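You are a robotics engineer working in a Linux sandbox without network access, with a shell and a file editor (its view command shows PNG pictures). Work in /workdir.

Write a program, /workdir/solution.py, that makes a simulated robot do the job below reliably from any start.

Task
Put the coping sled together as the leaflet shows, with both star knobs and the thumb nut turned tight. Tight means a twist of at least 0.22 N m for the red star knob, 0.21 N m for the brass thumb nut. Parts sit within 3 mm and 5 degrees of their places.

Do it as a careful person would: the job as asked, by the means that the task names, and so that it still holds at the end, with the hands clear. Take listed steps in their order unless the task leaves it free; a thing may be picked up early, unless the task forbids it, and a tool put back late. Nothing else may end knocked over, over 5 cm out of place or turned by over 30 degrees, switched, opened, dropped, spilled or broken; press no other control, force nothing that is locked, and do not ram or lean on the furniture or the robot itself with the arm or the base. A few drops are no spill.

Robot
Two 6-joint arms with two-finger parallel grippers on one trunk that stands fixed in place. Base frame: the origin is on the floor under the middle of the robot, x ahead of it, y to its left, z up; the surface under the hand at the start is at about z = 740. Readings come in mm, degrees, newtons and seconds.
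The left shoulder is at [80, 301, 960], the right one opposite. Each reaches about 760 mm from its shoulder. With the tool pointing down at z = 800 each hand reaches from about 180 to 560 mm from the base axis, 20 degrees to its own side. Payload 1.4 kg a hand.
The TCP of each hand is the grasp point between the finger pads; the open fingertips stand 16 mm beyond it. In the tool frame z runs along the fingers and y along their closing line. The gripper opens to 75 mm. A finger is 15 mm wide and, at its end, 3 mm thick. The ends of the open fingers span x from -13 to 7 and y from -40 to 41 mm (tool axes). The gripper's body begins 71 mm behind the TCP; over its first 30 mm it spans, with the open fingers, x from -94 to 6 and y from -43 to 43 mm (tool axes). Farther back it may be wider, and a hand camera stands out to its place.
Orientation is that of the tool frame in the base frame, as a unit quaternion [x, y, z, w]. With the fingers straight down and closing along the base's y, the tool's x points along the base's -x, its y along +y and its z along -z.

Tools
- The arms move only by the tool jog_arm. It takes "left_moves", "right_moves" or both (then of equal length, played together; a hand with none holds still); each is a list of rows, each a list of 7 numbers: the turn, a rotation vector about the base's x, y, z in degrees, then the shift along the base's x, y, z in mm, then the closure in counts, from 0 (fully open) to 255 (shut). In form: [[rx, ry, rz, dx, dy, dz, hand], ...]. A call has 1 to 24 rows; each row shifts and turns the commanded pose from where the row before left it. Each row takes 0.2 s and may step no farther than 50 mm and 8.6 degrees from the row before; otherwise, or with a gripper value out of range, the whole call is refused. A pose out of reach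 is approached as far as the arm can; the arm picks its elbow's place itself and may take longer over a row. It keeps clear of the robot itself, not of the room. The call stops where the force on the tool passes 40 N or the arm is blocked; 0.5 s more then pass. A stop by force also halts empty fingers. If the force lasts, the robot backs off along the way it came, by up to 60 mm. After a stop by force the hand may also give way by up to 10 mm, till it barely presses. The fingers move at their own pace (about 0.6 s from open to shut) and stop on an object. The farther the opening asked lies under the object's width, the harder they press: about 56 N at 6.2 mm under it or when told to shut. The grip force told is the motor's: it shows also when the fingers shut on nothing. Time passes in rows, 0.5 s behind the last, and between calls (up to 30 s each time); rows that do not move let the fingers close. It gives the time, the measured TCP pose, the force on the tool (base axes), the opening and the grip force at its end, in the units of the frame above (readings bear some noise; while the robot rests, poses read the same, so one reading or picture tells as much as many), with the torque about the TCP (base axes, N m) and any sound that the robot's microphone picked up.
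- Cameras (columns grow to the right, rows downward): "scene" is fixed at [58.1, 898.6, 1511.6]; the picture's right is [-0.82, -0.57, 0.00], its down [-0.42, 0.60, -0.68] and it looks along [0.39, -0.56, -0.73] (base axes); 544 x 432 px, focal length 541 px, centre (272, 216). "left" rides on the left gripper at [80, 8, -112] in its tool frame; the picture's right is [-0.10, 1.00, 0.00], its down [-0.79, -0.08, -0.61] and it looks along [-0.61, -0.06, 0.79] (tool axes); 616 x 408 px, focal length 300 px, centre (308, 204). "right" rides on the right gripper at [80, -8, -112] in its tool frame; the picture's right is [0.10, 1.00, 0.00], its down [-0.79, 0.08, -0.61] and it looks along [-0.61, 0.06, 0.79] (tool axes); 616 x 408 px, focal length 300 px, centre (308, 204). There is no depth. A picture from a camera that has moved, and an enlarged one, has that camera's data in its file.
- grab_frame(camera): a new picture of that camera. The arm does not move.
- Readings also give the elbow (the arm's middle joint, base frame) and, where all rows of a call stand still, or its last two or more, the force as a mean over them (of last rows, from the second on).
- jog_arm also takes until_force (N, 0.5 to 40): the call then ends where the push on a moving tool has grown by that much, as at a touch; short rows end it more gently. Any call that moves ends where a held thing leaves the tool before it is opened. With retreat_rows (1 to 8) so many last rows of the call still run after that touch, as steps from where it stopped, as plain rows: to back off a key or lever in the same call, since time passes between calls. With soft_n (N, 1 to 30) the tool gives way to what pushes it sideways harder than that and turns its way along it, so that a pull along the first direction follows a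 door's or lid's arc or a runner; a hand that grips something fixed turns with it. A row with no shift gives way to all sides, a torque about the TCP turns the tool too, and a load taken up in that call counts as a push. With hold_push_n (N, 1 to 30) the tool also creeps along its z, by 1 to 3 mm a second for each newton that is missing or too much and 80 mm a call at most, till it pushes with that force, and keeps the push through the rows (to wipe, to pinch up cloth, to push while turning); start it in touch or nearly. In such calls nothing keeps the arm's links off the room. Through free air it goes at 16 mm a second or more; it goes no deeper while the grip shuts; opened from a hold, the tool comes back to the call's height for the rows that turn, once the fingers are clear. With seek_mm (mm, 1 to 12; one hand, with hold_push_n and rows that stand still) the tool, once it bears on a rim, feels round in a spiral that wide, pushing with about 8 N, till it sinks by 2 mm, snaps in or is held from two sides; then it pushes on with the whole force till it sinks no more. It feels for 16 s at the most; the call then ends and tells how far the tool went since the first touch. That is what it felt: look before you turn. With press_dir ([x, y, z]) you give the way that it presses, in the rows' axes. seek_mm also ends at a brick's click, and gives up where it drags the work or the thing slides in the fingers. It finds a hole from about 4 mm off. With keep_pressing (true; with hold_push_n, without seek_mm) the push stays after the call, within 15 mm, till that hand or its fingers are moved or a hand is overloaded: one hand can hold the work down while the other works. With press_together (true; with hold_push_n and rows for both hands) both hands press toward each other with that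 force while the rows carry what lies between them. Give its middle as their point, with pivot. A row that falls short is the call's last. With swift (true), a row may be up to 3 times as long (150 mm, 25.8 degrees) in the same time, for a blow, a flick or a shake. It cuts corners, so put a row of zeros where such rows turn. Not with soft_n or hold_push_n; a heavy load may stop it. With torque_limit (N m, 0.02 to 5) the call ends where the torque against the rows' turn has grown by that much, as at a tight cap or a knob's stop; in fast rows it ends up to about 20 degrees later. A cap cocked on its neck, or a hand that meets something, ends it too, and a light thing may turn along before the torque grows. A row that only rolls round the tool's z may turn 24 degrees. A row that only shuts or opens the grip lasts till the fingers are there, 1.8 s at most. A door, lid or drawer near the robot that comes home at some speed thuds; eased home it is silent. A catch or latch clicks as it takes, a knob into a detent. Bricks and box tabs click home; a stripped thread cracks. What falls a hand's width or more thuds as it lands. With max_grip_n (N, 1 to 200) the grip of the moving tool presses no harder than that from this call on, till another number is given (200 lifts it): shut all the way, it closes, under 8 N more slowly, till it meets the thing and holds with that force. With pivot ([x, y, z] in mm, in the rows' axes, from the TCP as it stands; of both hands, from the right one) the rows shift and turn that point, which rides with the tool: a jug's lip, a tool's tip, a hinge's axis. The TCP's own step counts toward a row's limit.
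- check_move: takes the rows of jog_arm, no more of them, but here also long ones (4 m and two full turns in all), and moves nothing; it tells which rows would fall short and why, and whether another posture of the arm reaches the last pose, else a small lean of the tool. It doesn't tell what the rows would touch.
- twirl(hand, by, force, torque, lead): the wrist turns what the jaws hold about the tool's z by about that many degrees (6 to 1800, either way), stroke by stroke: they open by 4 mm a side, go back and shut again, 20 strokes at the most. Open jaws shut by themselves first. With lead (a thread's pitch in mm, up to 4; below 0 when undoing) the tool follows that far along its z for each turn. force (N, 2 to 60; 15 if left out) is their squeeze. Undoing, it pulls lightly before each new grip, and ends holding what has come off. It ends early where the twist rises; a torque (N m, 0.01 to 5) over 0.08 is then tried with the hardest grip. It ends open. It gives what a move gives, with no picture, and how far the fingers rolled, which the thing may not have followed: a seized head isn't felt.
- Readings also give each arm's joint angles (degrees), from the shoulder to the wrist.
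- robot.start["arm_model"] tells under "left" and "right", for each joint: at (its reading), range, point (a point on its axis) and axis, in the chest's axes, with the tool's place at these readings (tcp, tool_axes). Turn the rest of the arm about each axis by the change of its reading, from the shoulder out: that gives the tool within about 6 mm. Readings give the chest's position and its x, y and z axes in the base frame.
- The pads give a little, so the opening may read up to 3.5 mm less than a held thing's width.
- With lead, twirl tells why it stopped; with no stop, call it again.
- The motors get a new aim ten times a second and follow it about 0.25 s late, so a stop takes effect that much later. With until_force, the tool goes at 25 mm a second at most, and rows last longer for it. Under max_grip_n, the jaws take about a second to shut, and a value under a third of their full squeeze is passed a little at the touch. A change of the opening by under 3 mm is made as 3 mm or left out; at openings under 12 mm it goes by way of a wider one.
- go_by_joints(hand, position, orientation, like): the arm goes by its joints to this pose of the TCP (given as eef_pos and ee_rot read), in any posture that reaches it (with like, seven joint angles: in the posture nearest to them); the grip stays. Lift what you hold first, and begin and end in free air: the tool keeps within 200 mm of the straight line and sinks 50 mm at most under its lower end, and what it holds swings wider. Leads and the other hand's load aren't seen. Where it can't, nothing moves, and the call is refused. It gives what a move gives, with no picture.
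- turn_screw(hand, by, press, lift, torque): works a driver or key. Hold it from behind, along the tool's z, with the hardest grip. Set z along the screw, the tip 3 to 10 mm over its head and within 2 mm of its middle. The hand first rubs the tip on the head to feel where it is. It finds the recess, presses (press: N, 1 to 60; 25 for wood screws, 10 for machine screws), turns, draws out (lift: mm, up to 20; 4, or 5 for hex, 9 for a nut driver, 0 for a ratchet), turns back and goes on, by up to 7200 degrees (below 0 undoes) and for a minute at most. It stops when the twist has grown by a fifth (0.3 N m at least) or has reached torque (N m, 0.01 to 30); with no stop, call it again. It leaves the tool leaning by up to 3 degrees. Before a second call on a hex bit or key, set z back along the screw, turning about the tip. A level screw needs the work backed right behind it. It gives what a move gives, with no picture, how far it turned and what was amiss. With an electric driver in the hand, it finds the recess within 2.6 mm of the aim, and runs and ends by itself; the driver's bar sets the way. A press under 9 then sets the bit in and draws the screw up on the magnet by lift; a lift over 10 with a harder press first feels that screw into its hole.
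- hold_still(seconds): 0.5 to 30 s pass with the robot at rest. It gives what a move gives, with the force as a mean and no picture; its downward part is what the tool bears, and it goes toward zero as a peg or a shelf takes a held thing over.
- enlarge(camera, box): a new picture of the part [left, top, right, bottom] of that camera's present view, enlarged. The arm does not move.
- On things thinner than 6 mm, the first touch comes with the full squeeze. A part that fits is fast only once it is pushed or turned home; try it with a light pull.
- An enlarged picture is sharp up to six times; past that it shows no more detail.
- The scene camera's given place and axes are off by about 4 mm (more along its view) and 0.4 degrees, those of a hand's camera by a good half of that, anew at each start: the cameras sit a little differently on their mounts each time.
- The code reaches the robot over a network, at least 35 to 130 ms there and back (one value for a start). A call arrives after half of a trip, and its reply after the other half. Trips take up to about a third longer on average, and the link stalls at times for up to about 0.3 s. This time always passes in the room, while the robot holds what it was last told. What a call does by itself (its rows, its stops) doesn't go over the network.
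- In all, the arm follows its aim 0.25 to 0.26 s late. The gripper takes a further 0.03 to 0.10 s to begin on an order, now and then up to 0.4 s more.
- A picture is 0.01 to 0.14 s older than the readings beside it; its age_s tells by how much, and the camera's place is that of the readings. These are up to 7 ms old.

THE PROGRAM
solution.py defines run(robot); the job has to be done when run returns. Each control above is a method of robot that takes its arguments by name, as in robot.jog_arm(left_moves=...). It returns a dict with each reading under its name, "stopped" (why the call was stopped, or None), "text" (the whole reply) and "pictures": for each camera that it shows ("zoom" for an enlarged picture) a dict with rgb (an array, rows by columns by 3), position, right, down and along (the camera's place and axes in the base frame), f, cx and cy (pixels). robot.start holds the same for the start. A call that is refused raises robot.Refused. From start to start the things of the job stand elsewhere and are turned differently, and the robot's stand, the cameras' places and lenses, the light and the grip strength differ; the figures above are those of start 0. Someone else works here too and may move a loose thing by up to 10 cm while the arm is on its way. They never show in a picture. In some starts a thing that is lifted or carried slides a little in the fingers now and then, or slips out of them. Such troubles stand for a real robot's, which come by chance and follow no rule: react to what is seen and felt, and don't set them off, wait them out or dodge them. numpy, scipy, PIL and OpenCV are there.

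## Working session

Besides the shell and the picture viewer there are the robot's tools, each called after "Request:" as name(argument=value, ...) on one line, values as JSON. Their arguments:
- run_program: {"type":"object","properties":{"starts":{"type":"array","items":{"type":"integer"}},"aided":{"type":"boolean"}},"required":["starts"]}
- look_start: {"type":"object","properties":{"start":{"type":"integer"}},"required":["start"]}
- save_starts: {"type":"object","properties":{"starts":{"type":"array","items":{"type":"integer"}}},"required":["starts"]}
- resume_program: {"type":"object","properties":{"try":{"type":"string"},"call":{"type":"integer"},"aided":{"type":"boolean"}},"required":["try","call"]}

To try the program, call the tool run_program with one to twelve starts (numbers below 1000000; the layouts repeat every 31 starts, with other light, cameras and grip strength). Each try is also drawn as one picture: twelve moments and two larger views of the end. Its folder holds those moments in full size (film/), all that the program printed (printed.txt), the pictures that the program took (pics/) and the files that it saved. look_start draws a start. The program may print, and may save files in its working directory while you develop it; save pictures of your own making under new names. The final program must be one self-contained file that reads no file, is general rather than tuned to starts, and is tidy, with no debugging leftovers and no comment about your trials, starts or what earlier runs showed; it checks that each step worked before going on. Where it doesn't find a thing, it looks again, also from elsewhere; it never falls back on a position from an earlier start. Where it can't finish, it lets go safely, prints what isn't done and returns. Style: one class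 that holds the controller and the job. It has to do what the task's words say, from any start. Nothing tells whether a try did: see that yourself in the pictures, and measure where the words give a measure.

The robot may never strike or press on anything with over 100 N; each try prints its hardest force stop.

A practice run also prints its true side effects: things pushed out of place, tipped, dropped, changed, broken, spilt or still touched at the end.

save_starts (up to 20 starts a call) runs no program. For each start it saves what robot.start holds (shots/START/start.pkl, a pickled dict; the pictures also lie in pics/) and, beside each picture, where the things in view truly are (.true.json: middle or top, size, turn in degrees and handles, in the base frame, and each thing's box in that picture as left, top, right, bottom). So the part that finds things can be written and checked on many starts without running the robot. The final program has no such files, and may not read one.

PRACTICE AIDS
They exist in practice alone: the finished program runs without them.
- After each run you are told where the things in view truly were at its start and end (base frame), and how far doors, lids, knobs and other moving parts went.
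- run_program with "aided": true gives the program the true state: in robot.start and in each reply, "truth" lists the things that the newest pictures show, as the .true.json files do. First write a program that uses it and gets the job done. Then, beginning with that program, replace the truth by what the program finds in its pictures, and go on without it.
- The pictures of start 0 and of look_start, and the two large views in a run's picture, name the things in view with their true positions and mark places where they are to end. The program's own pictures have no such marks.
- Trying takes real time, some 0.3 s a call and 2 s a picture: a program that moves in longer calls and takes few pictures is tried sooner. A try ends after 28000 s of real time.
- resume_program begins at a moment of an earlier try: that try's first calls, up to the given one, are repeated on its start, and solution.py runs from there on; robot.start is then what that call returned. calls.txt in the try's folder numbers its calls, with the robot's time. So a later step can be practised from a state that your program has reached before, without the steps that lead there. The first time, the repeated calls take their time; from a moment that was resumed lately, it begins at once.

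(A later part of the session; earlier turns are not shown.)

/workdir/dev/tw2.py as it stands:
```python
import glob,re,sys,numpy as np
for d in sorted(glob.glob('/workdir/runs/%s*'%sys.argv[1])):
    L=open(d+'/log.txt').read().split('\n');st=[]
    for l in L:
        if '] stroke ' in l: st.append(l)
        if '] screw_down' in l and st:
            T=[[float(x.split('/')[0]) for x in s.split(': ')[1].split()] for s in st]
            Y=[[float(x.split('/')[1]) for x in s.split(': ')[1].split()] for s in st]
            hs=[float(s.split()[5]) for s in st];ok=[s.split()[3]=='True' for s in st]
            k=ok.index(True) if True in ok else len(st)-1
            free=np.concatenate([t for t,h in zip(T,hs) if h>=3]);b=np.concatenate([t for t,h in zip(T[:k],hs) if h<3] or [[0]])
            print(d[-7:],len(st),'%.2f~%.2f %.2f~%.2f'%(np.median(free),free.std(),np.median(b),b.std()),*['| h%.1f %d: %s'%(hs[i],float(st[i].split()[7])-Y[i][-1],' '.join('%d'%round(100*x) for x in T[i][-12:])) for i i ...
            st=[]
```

View /tmp/fin/sheet21.png

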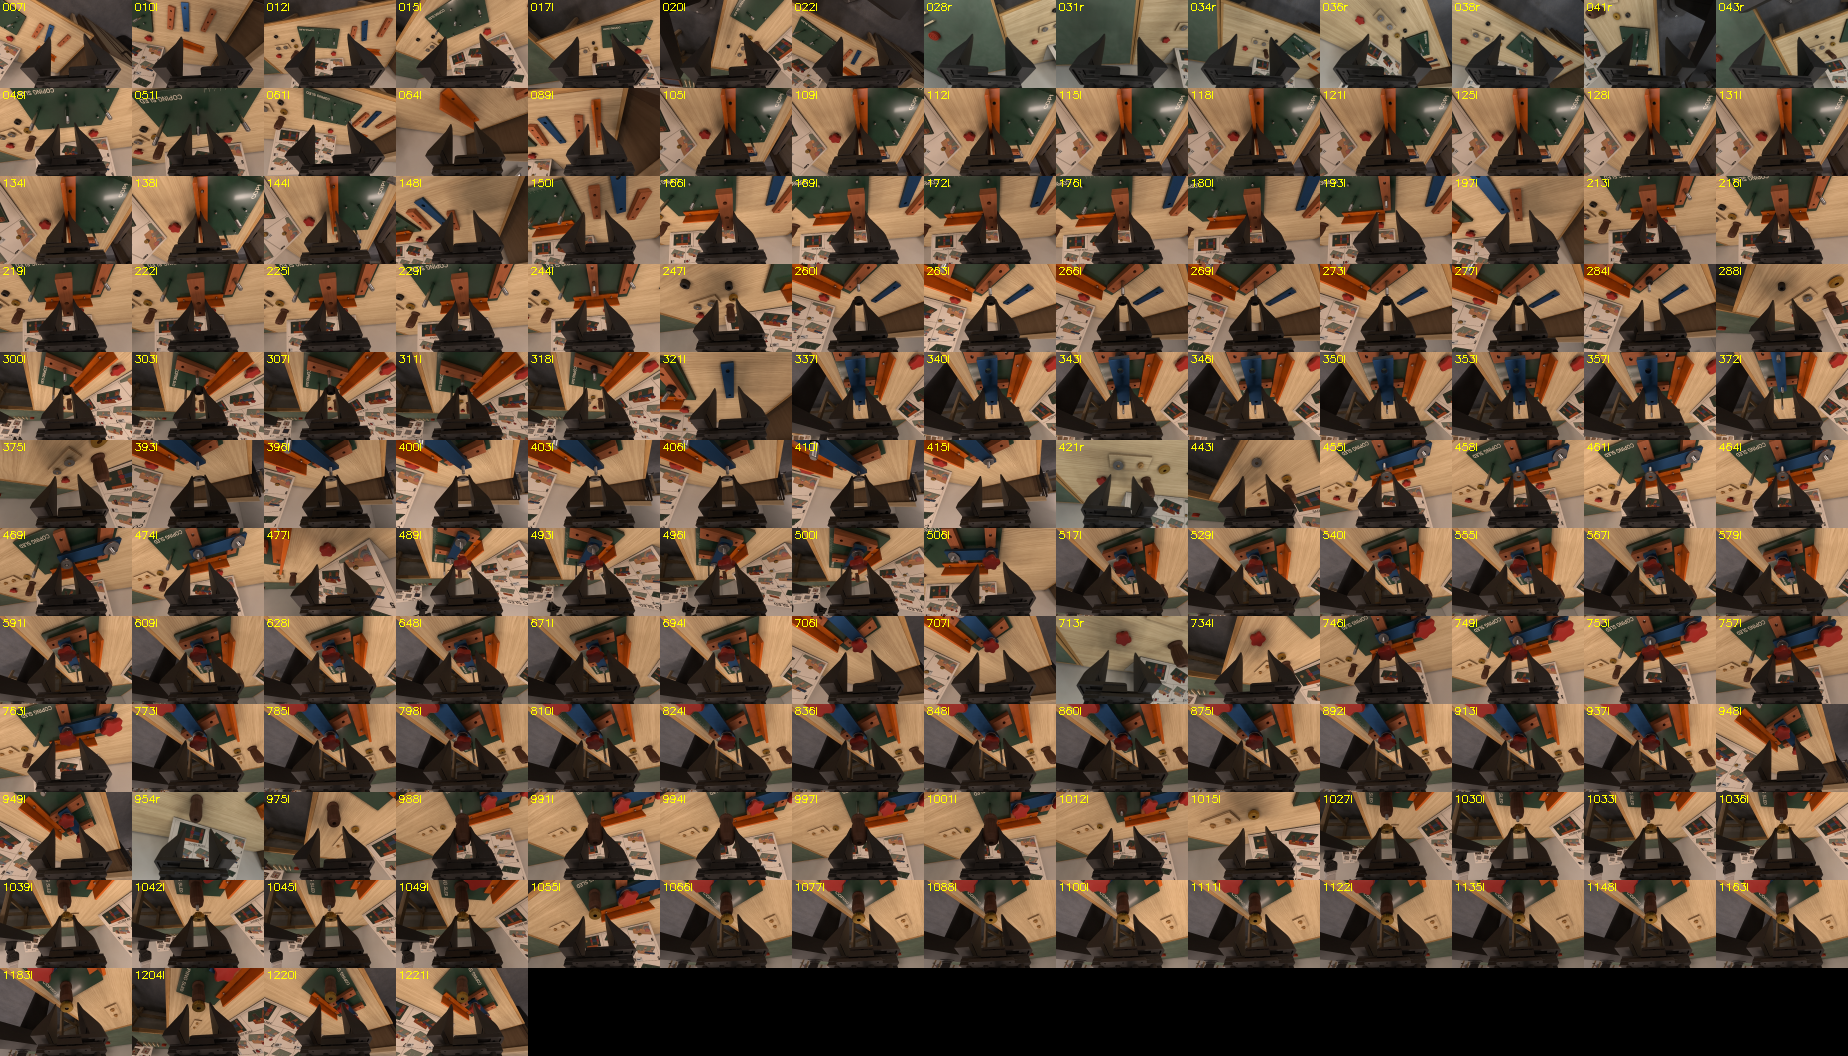

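View /tmp/fin/sheet22.png

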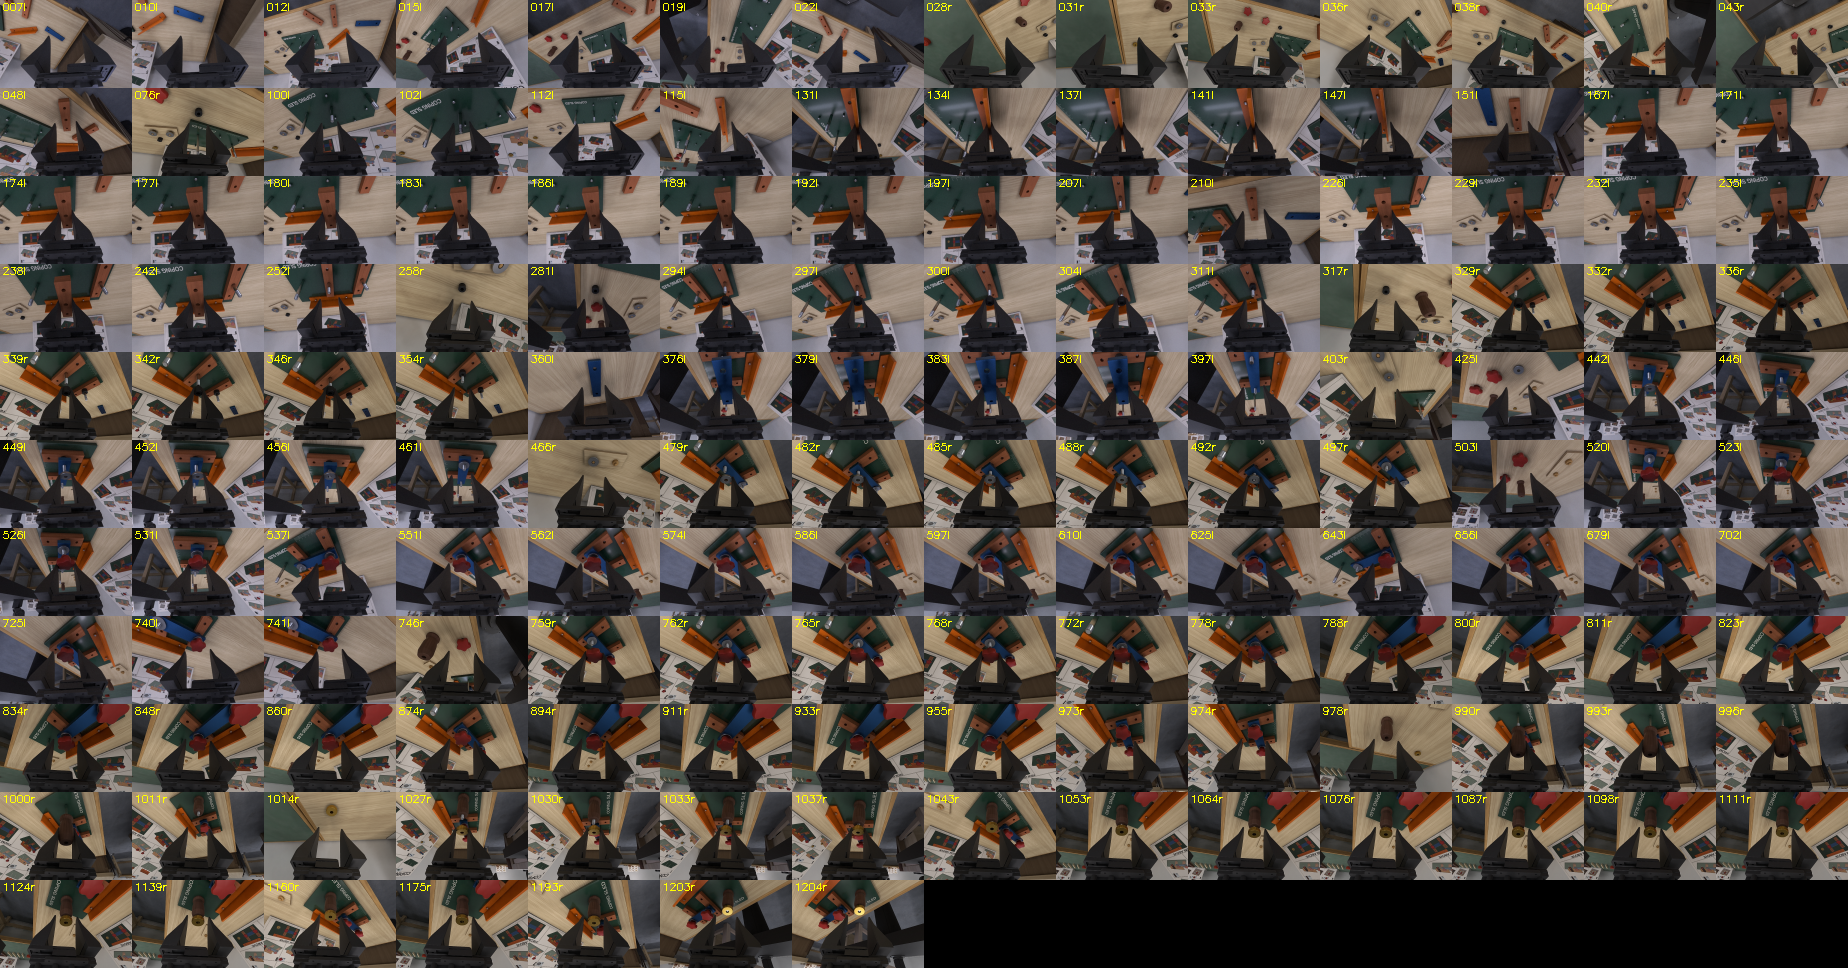

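View /tmp/fin/sheet23.png

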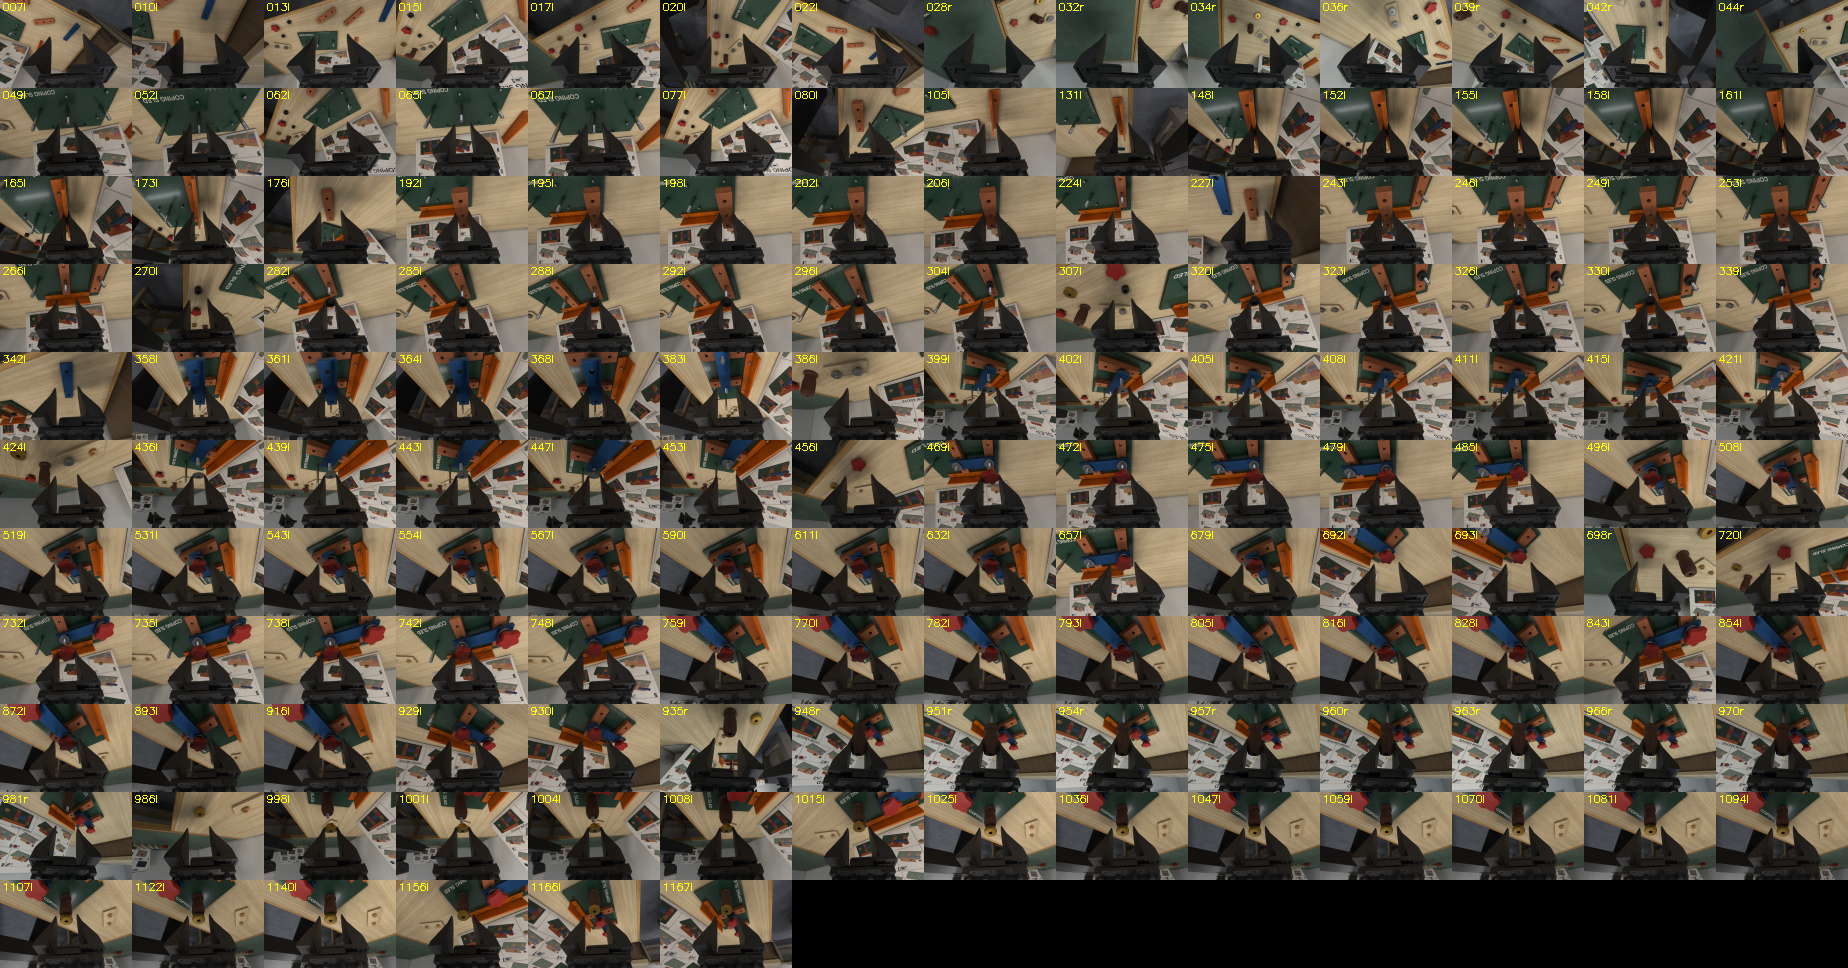

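View /tmp/fin/z.png

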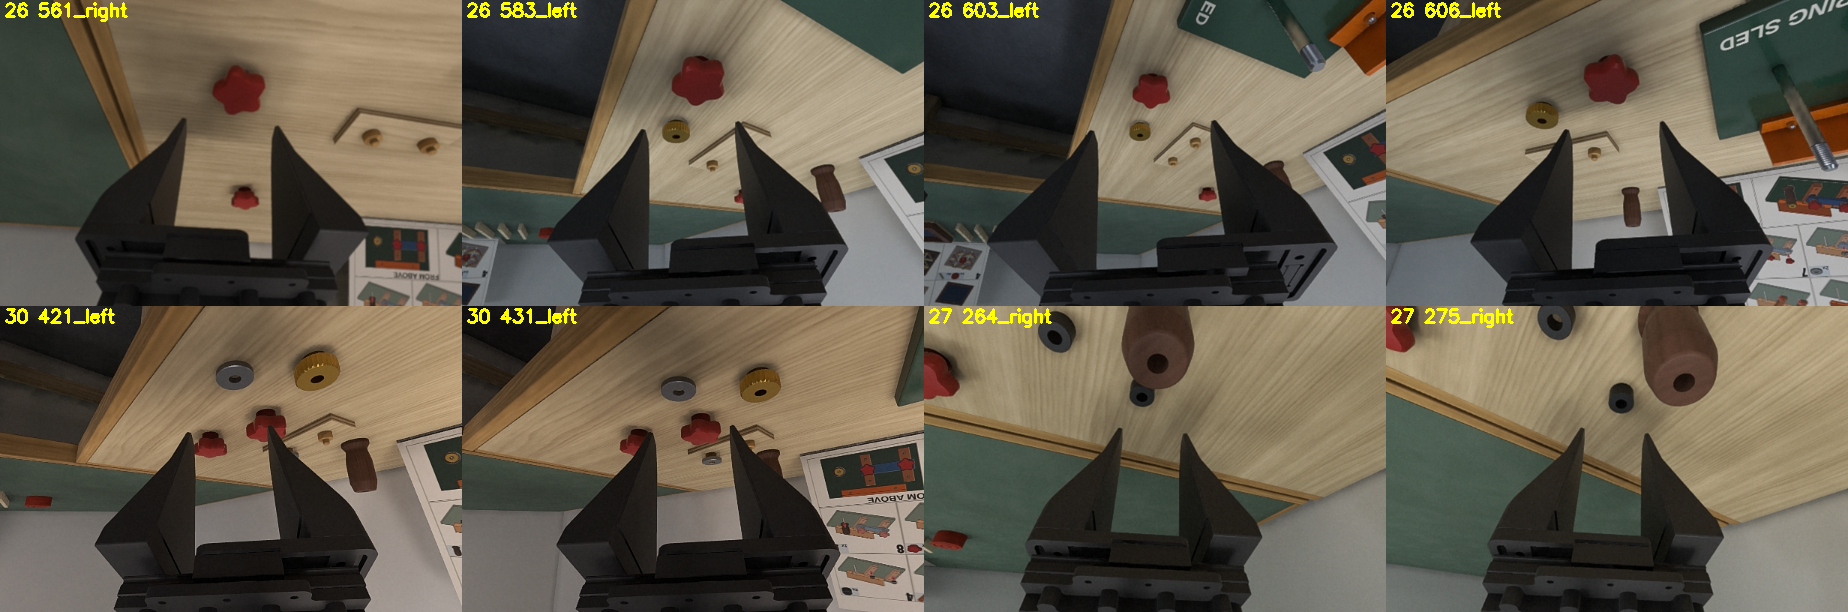

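View /tmp/fin/sheet24.png

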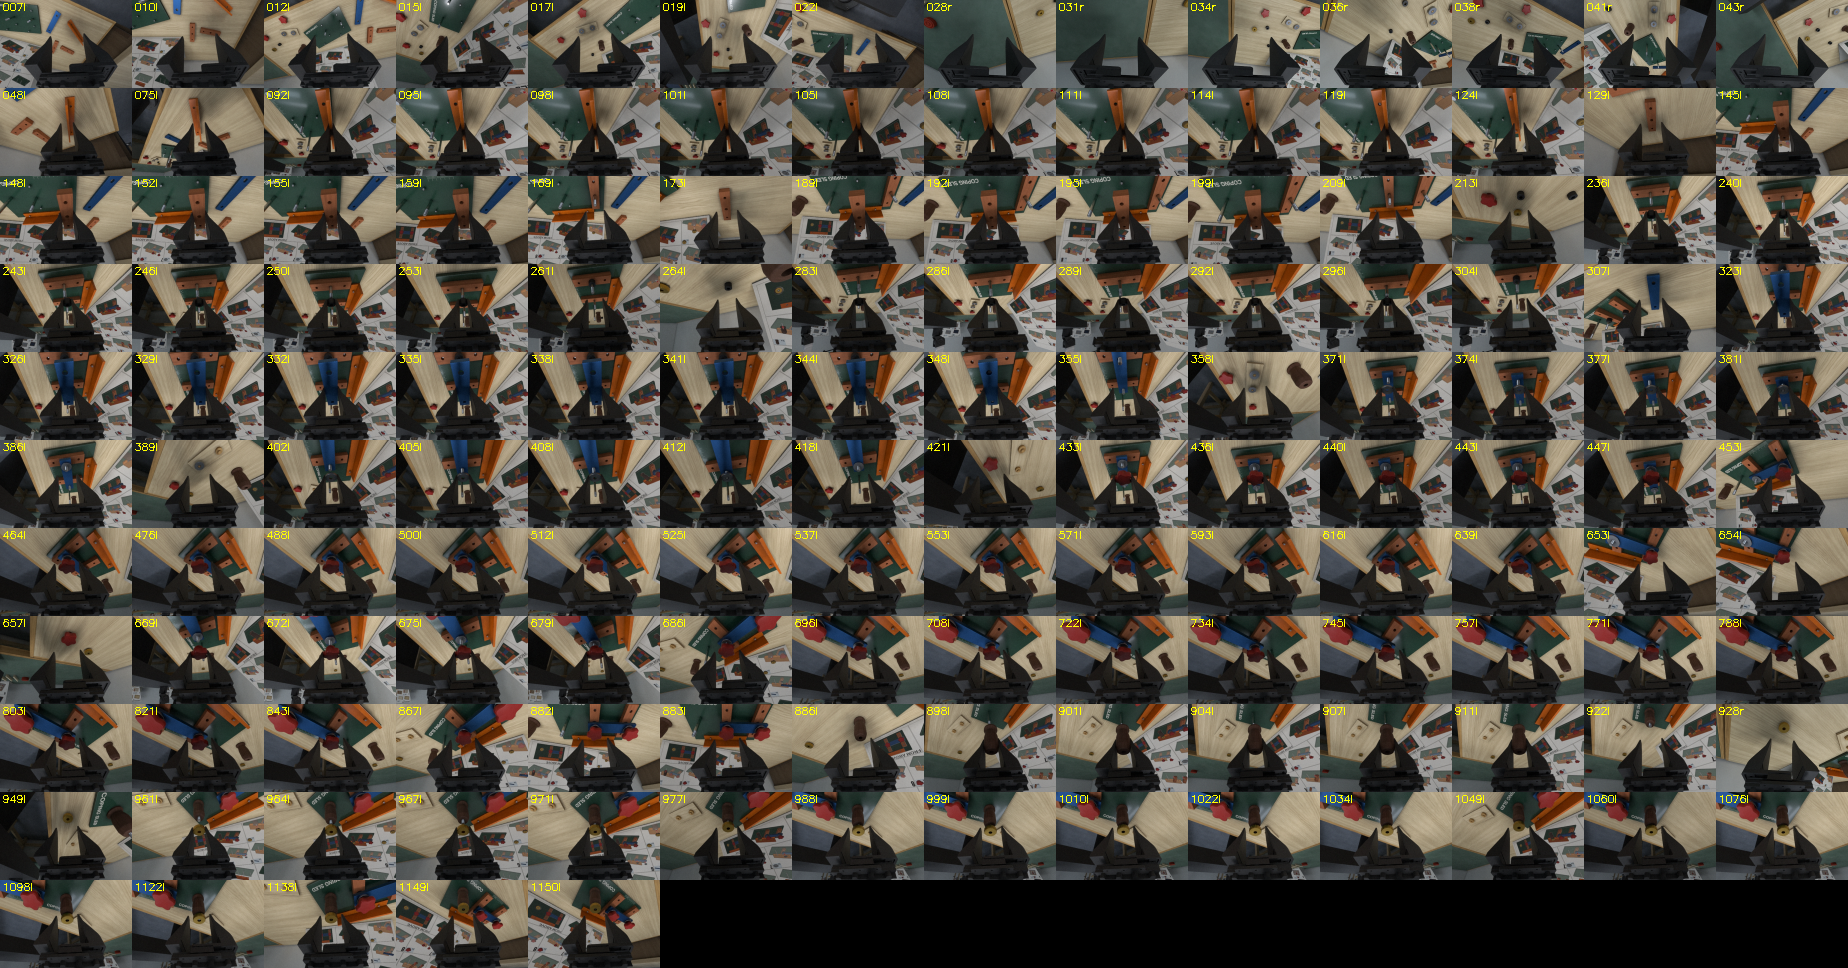

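View /tmp/fin/sheet29.png

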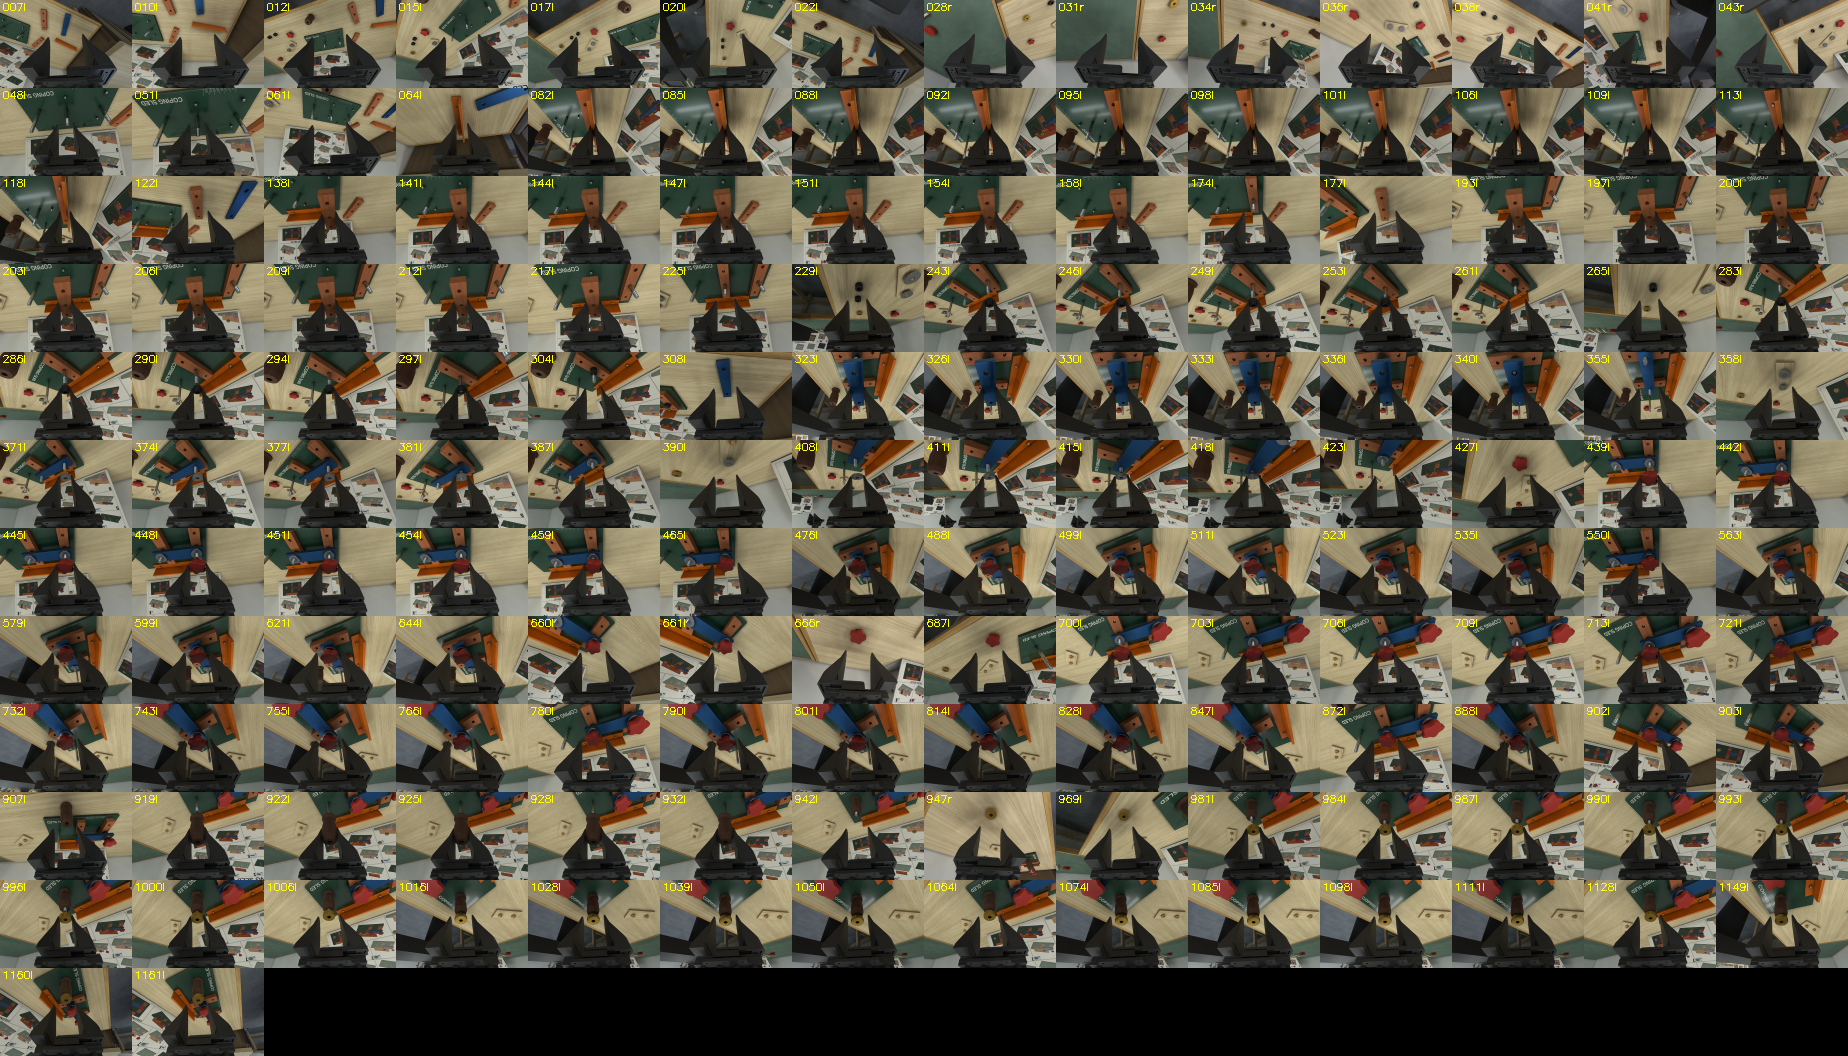

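View /tmp/fin/sheet238.png

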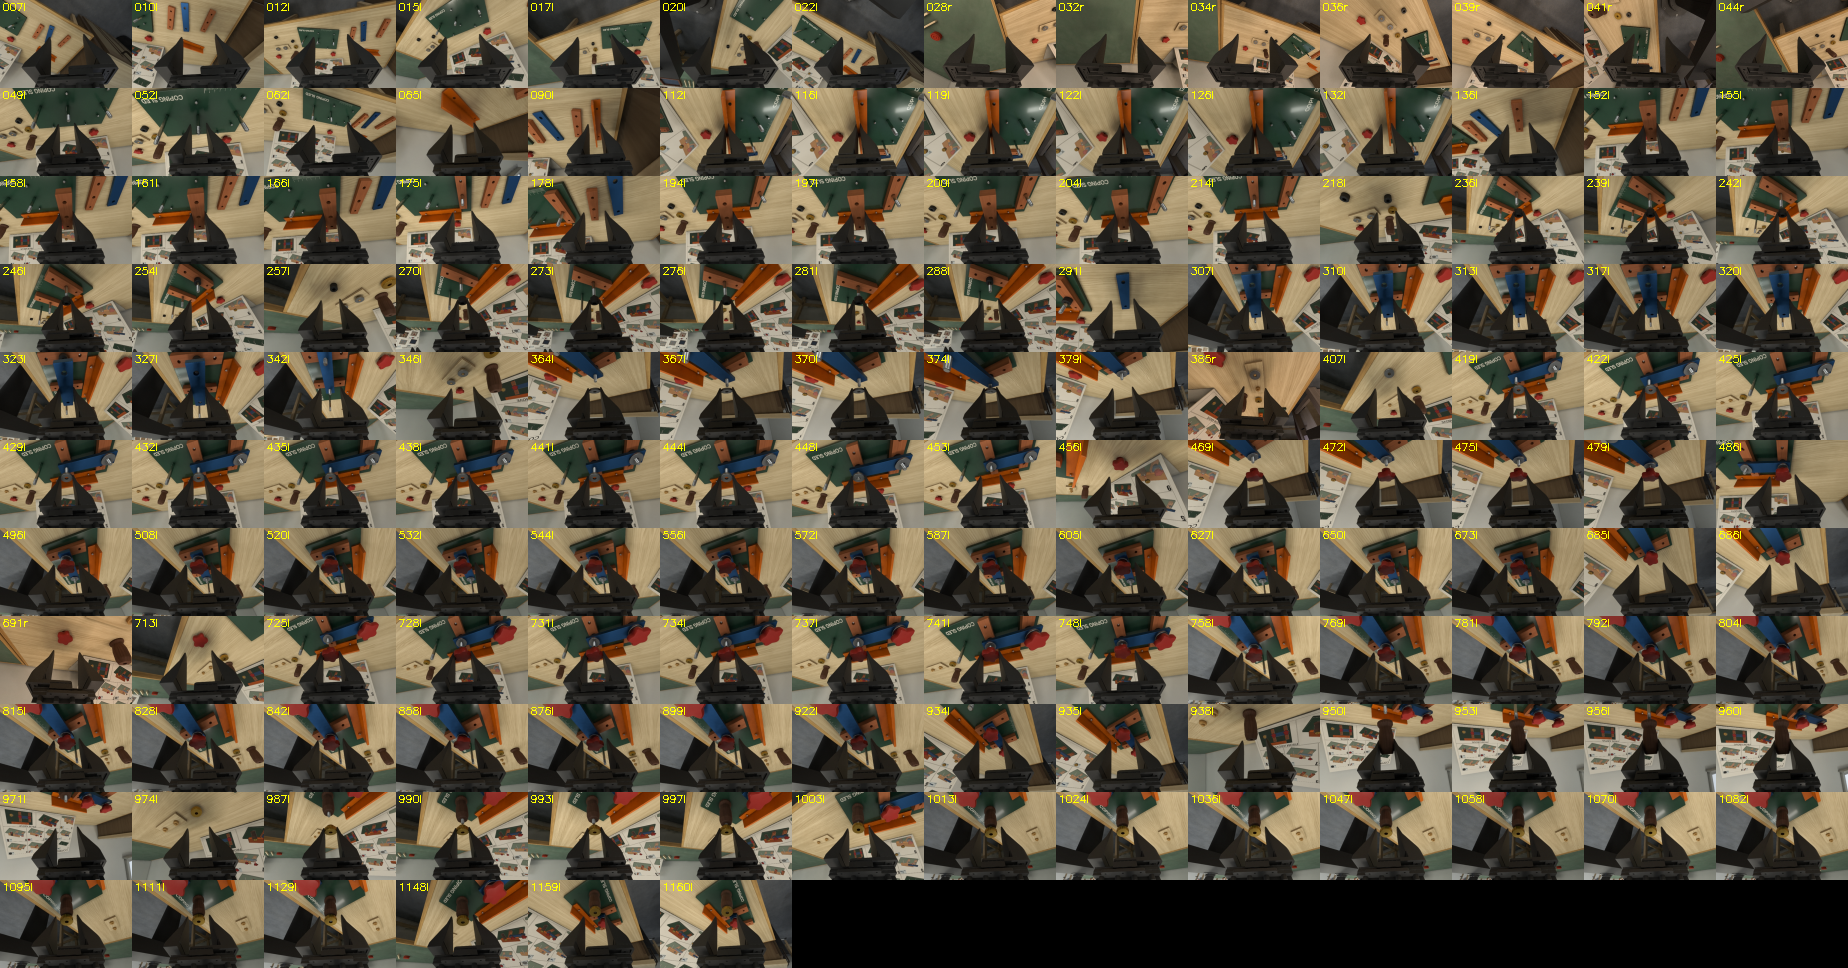

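```bash
cd /workdir && cmp solution.py runs/065_start21/solution.py && echo same-as-tested; grep -n "^class \|^def run" solution.py; grep -n "#" solution.py | grep -v -- "-----" | cut -c1-190 | head -50; python3 dev/tw2.py 064 | awk '{print $1,$NF}' | sort | uniq -c | head -14
```

```text
same-as-tested
20:class Record:
943:class SledBuilder:
2369:def run(robot):
119:BENT = 28.0  # with a straighter elbow, its friction reads as a force that may stop the robot
120:ASTRAY = 2.0  # a joint this far from where it should rest is blocked, or the robot has reset its command
122:STIFFNESS = np.array([1.1, 0.7, 0.6, 0.14, 0.14, 0.14])  # N m for each degree that a joint trails
123:# An arm's errors: six joint offsets, six joints' play, two sags, and the lean and shift of its root.
216:# Edges are: the outline of a coloured body, the rim of a coloured face, the rim of a hole, the outline of bare metal,
217:# and the edges of a tall face, which takes the colour of the table where it is seen nearly edge-on.
672:# Limits of log(red / green), log(green / blue) and log(brightest), all relative to the table's wood.
796:# The leaflet's order: each part's kind and its seat on the base.
808:TIGHT = 0.38  # N m, a good margin over what is asked
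809:BEARING = 9.0  # N, with which the hand holds the base down while it tightens
812:TILTS = {15: 0.0, 5: 1.5, 25: 0.7, 35: 2.5, 45: 5.0}  # each with the cost of using it
816:FAILED_NEAR = np.array([15, 15, 15, 25, 25, 25])  # tool poses this near to one that has failed cost more
817:# Where the hands look from: swing and reach from the shoulder, height, yaw and tilt; mirrored for the right arm.
1315:            self.take_over(arm)  # a stop of the other arm has reset this one's command too
1810:        for tool in (self.tool(arm), before):  # the hand may move as it shuts, without the part or with it
1975:        # A part that rests on a flat tip is at the tip's height, which tells how far from the camera it is.
2135:            # A base that is held down turns along only under much more than the twist that is asked.
2142:                self.orbit(way, height, start)  # going the stroke's way with open fingers shows the joints' own friction
2148:                # Late in a stroke the hand may be off the axis, which feels like a twist: a new grip has to confirm it.
2155:            if apart(way.place, self.base_pose() @ seat) > 6:  # the base creeps under the strokes
2320:                # A part that is nowhere on the table may have slid onto its stud.
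      3 tart217 T
      3 tart219 T
      3 tart220 T
      3 tart223 T
      3 tart225 T
      3 tart226 T
      3 tart227 T
      3 tart228 T
      3 tart230 T
      3 tart232 T
      3 tart233 T
      3 tart236 T
```

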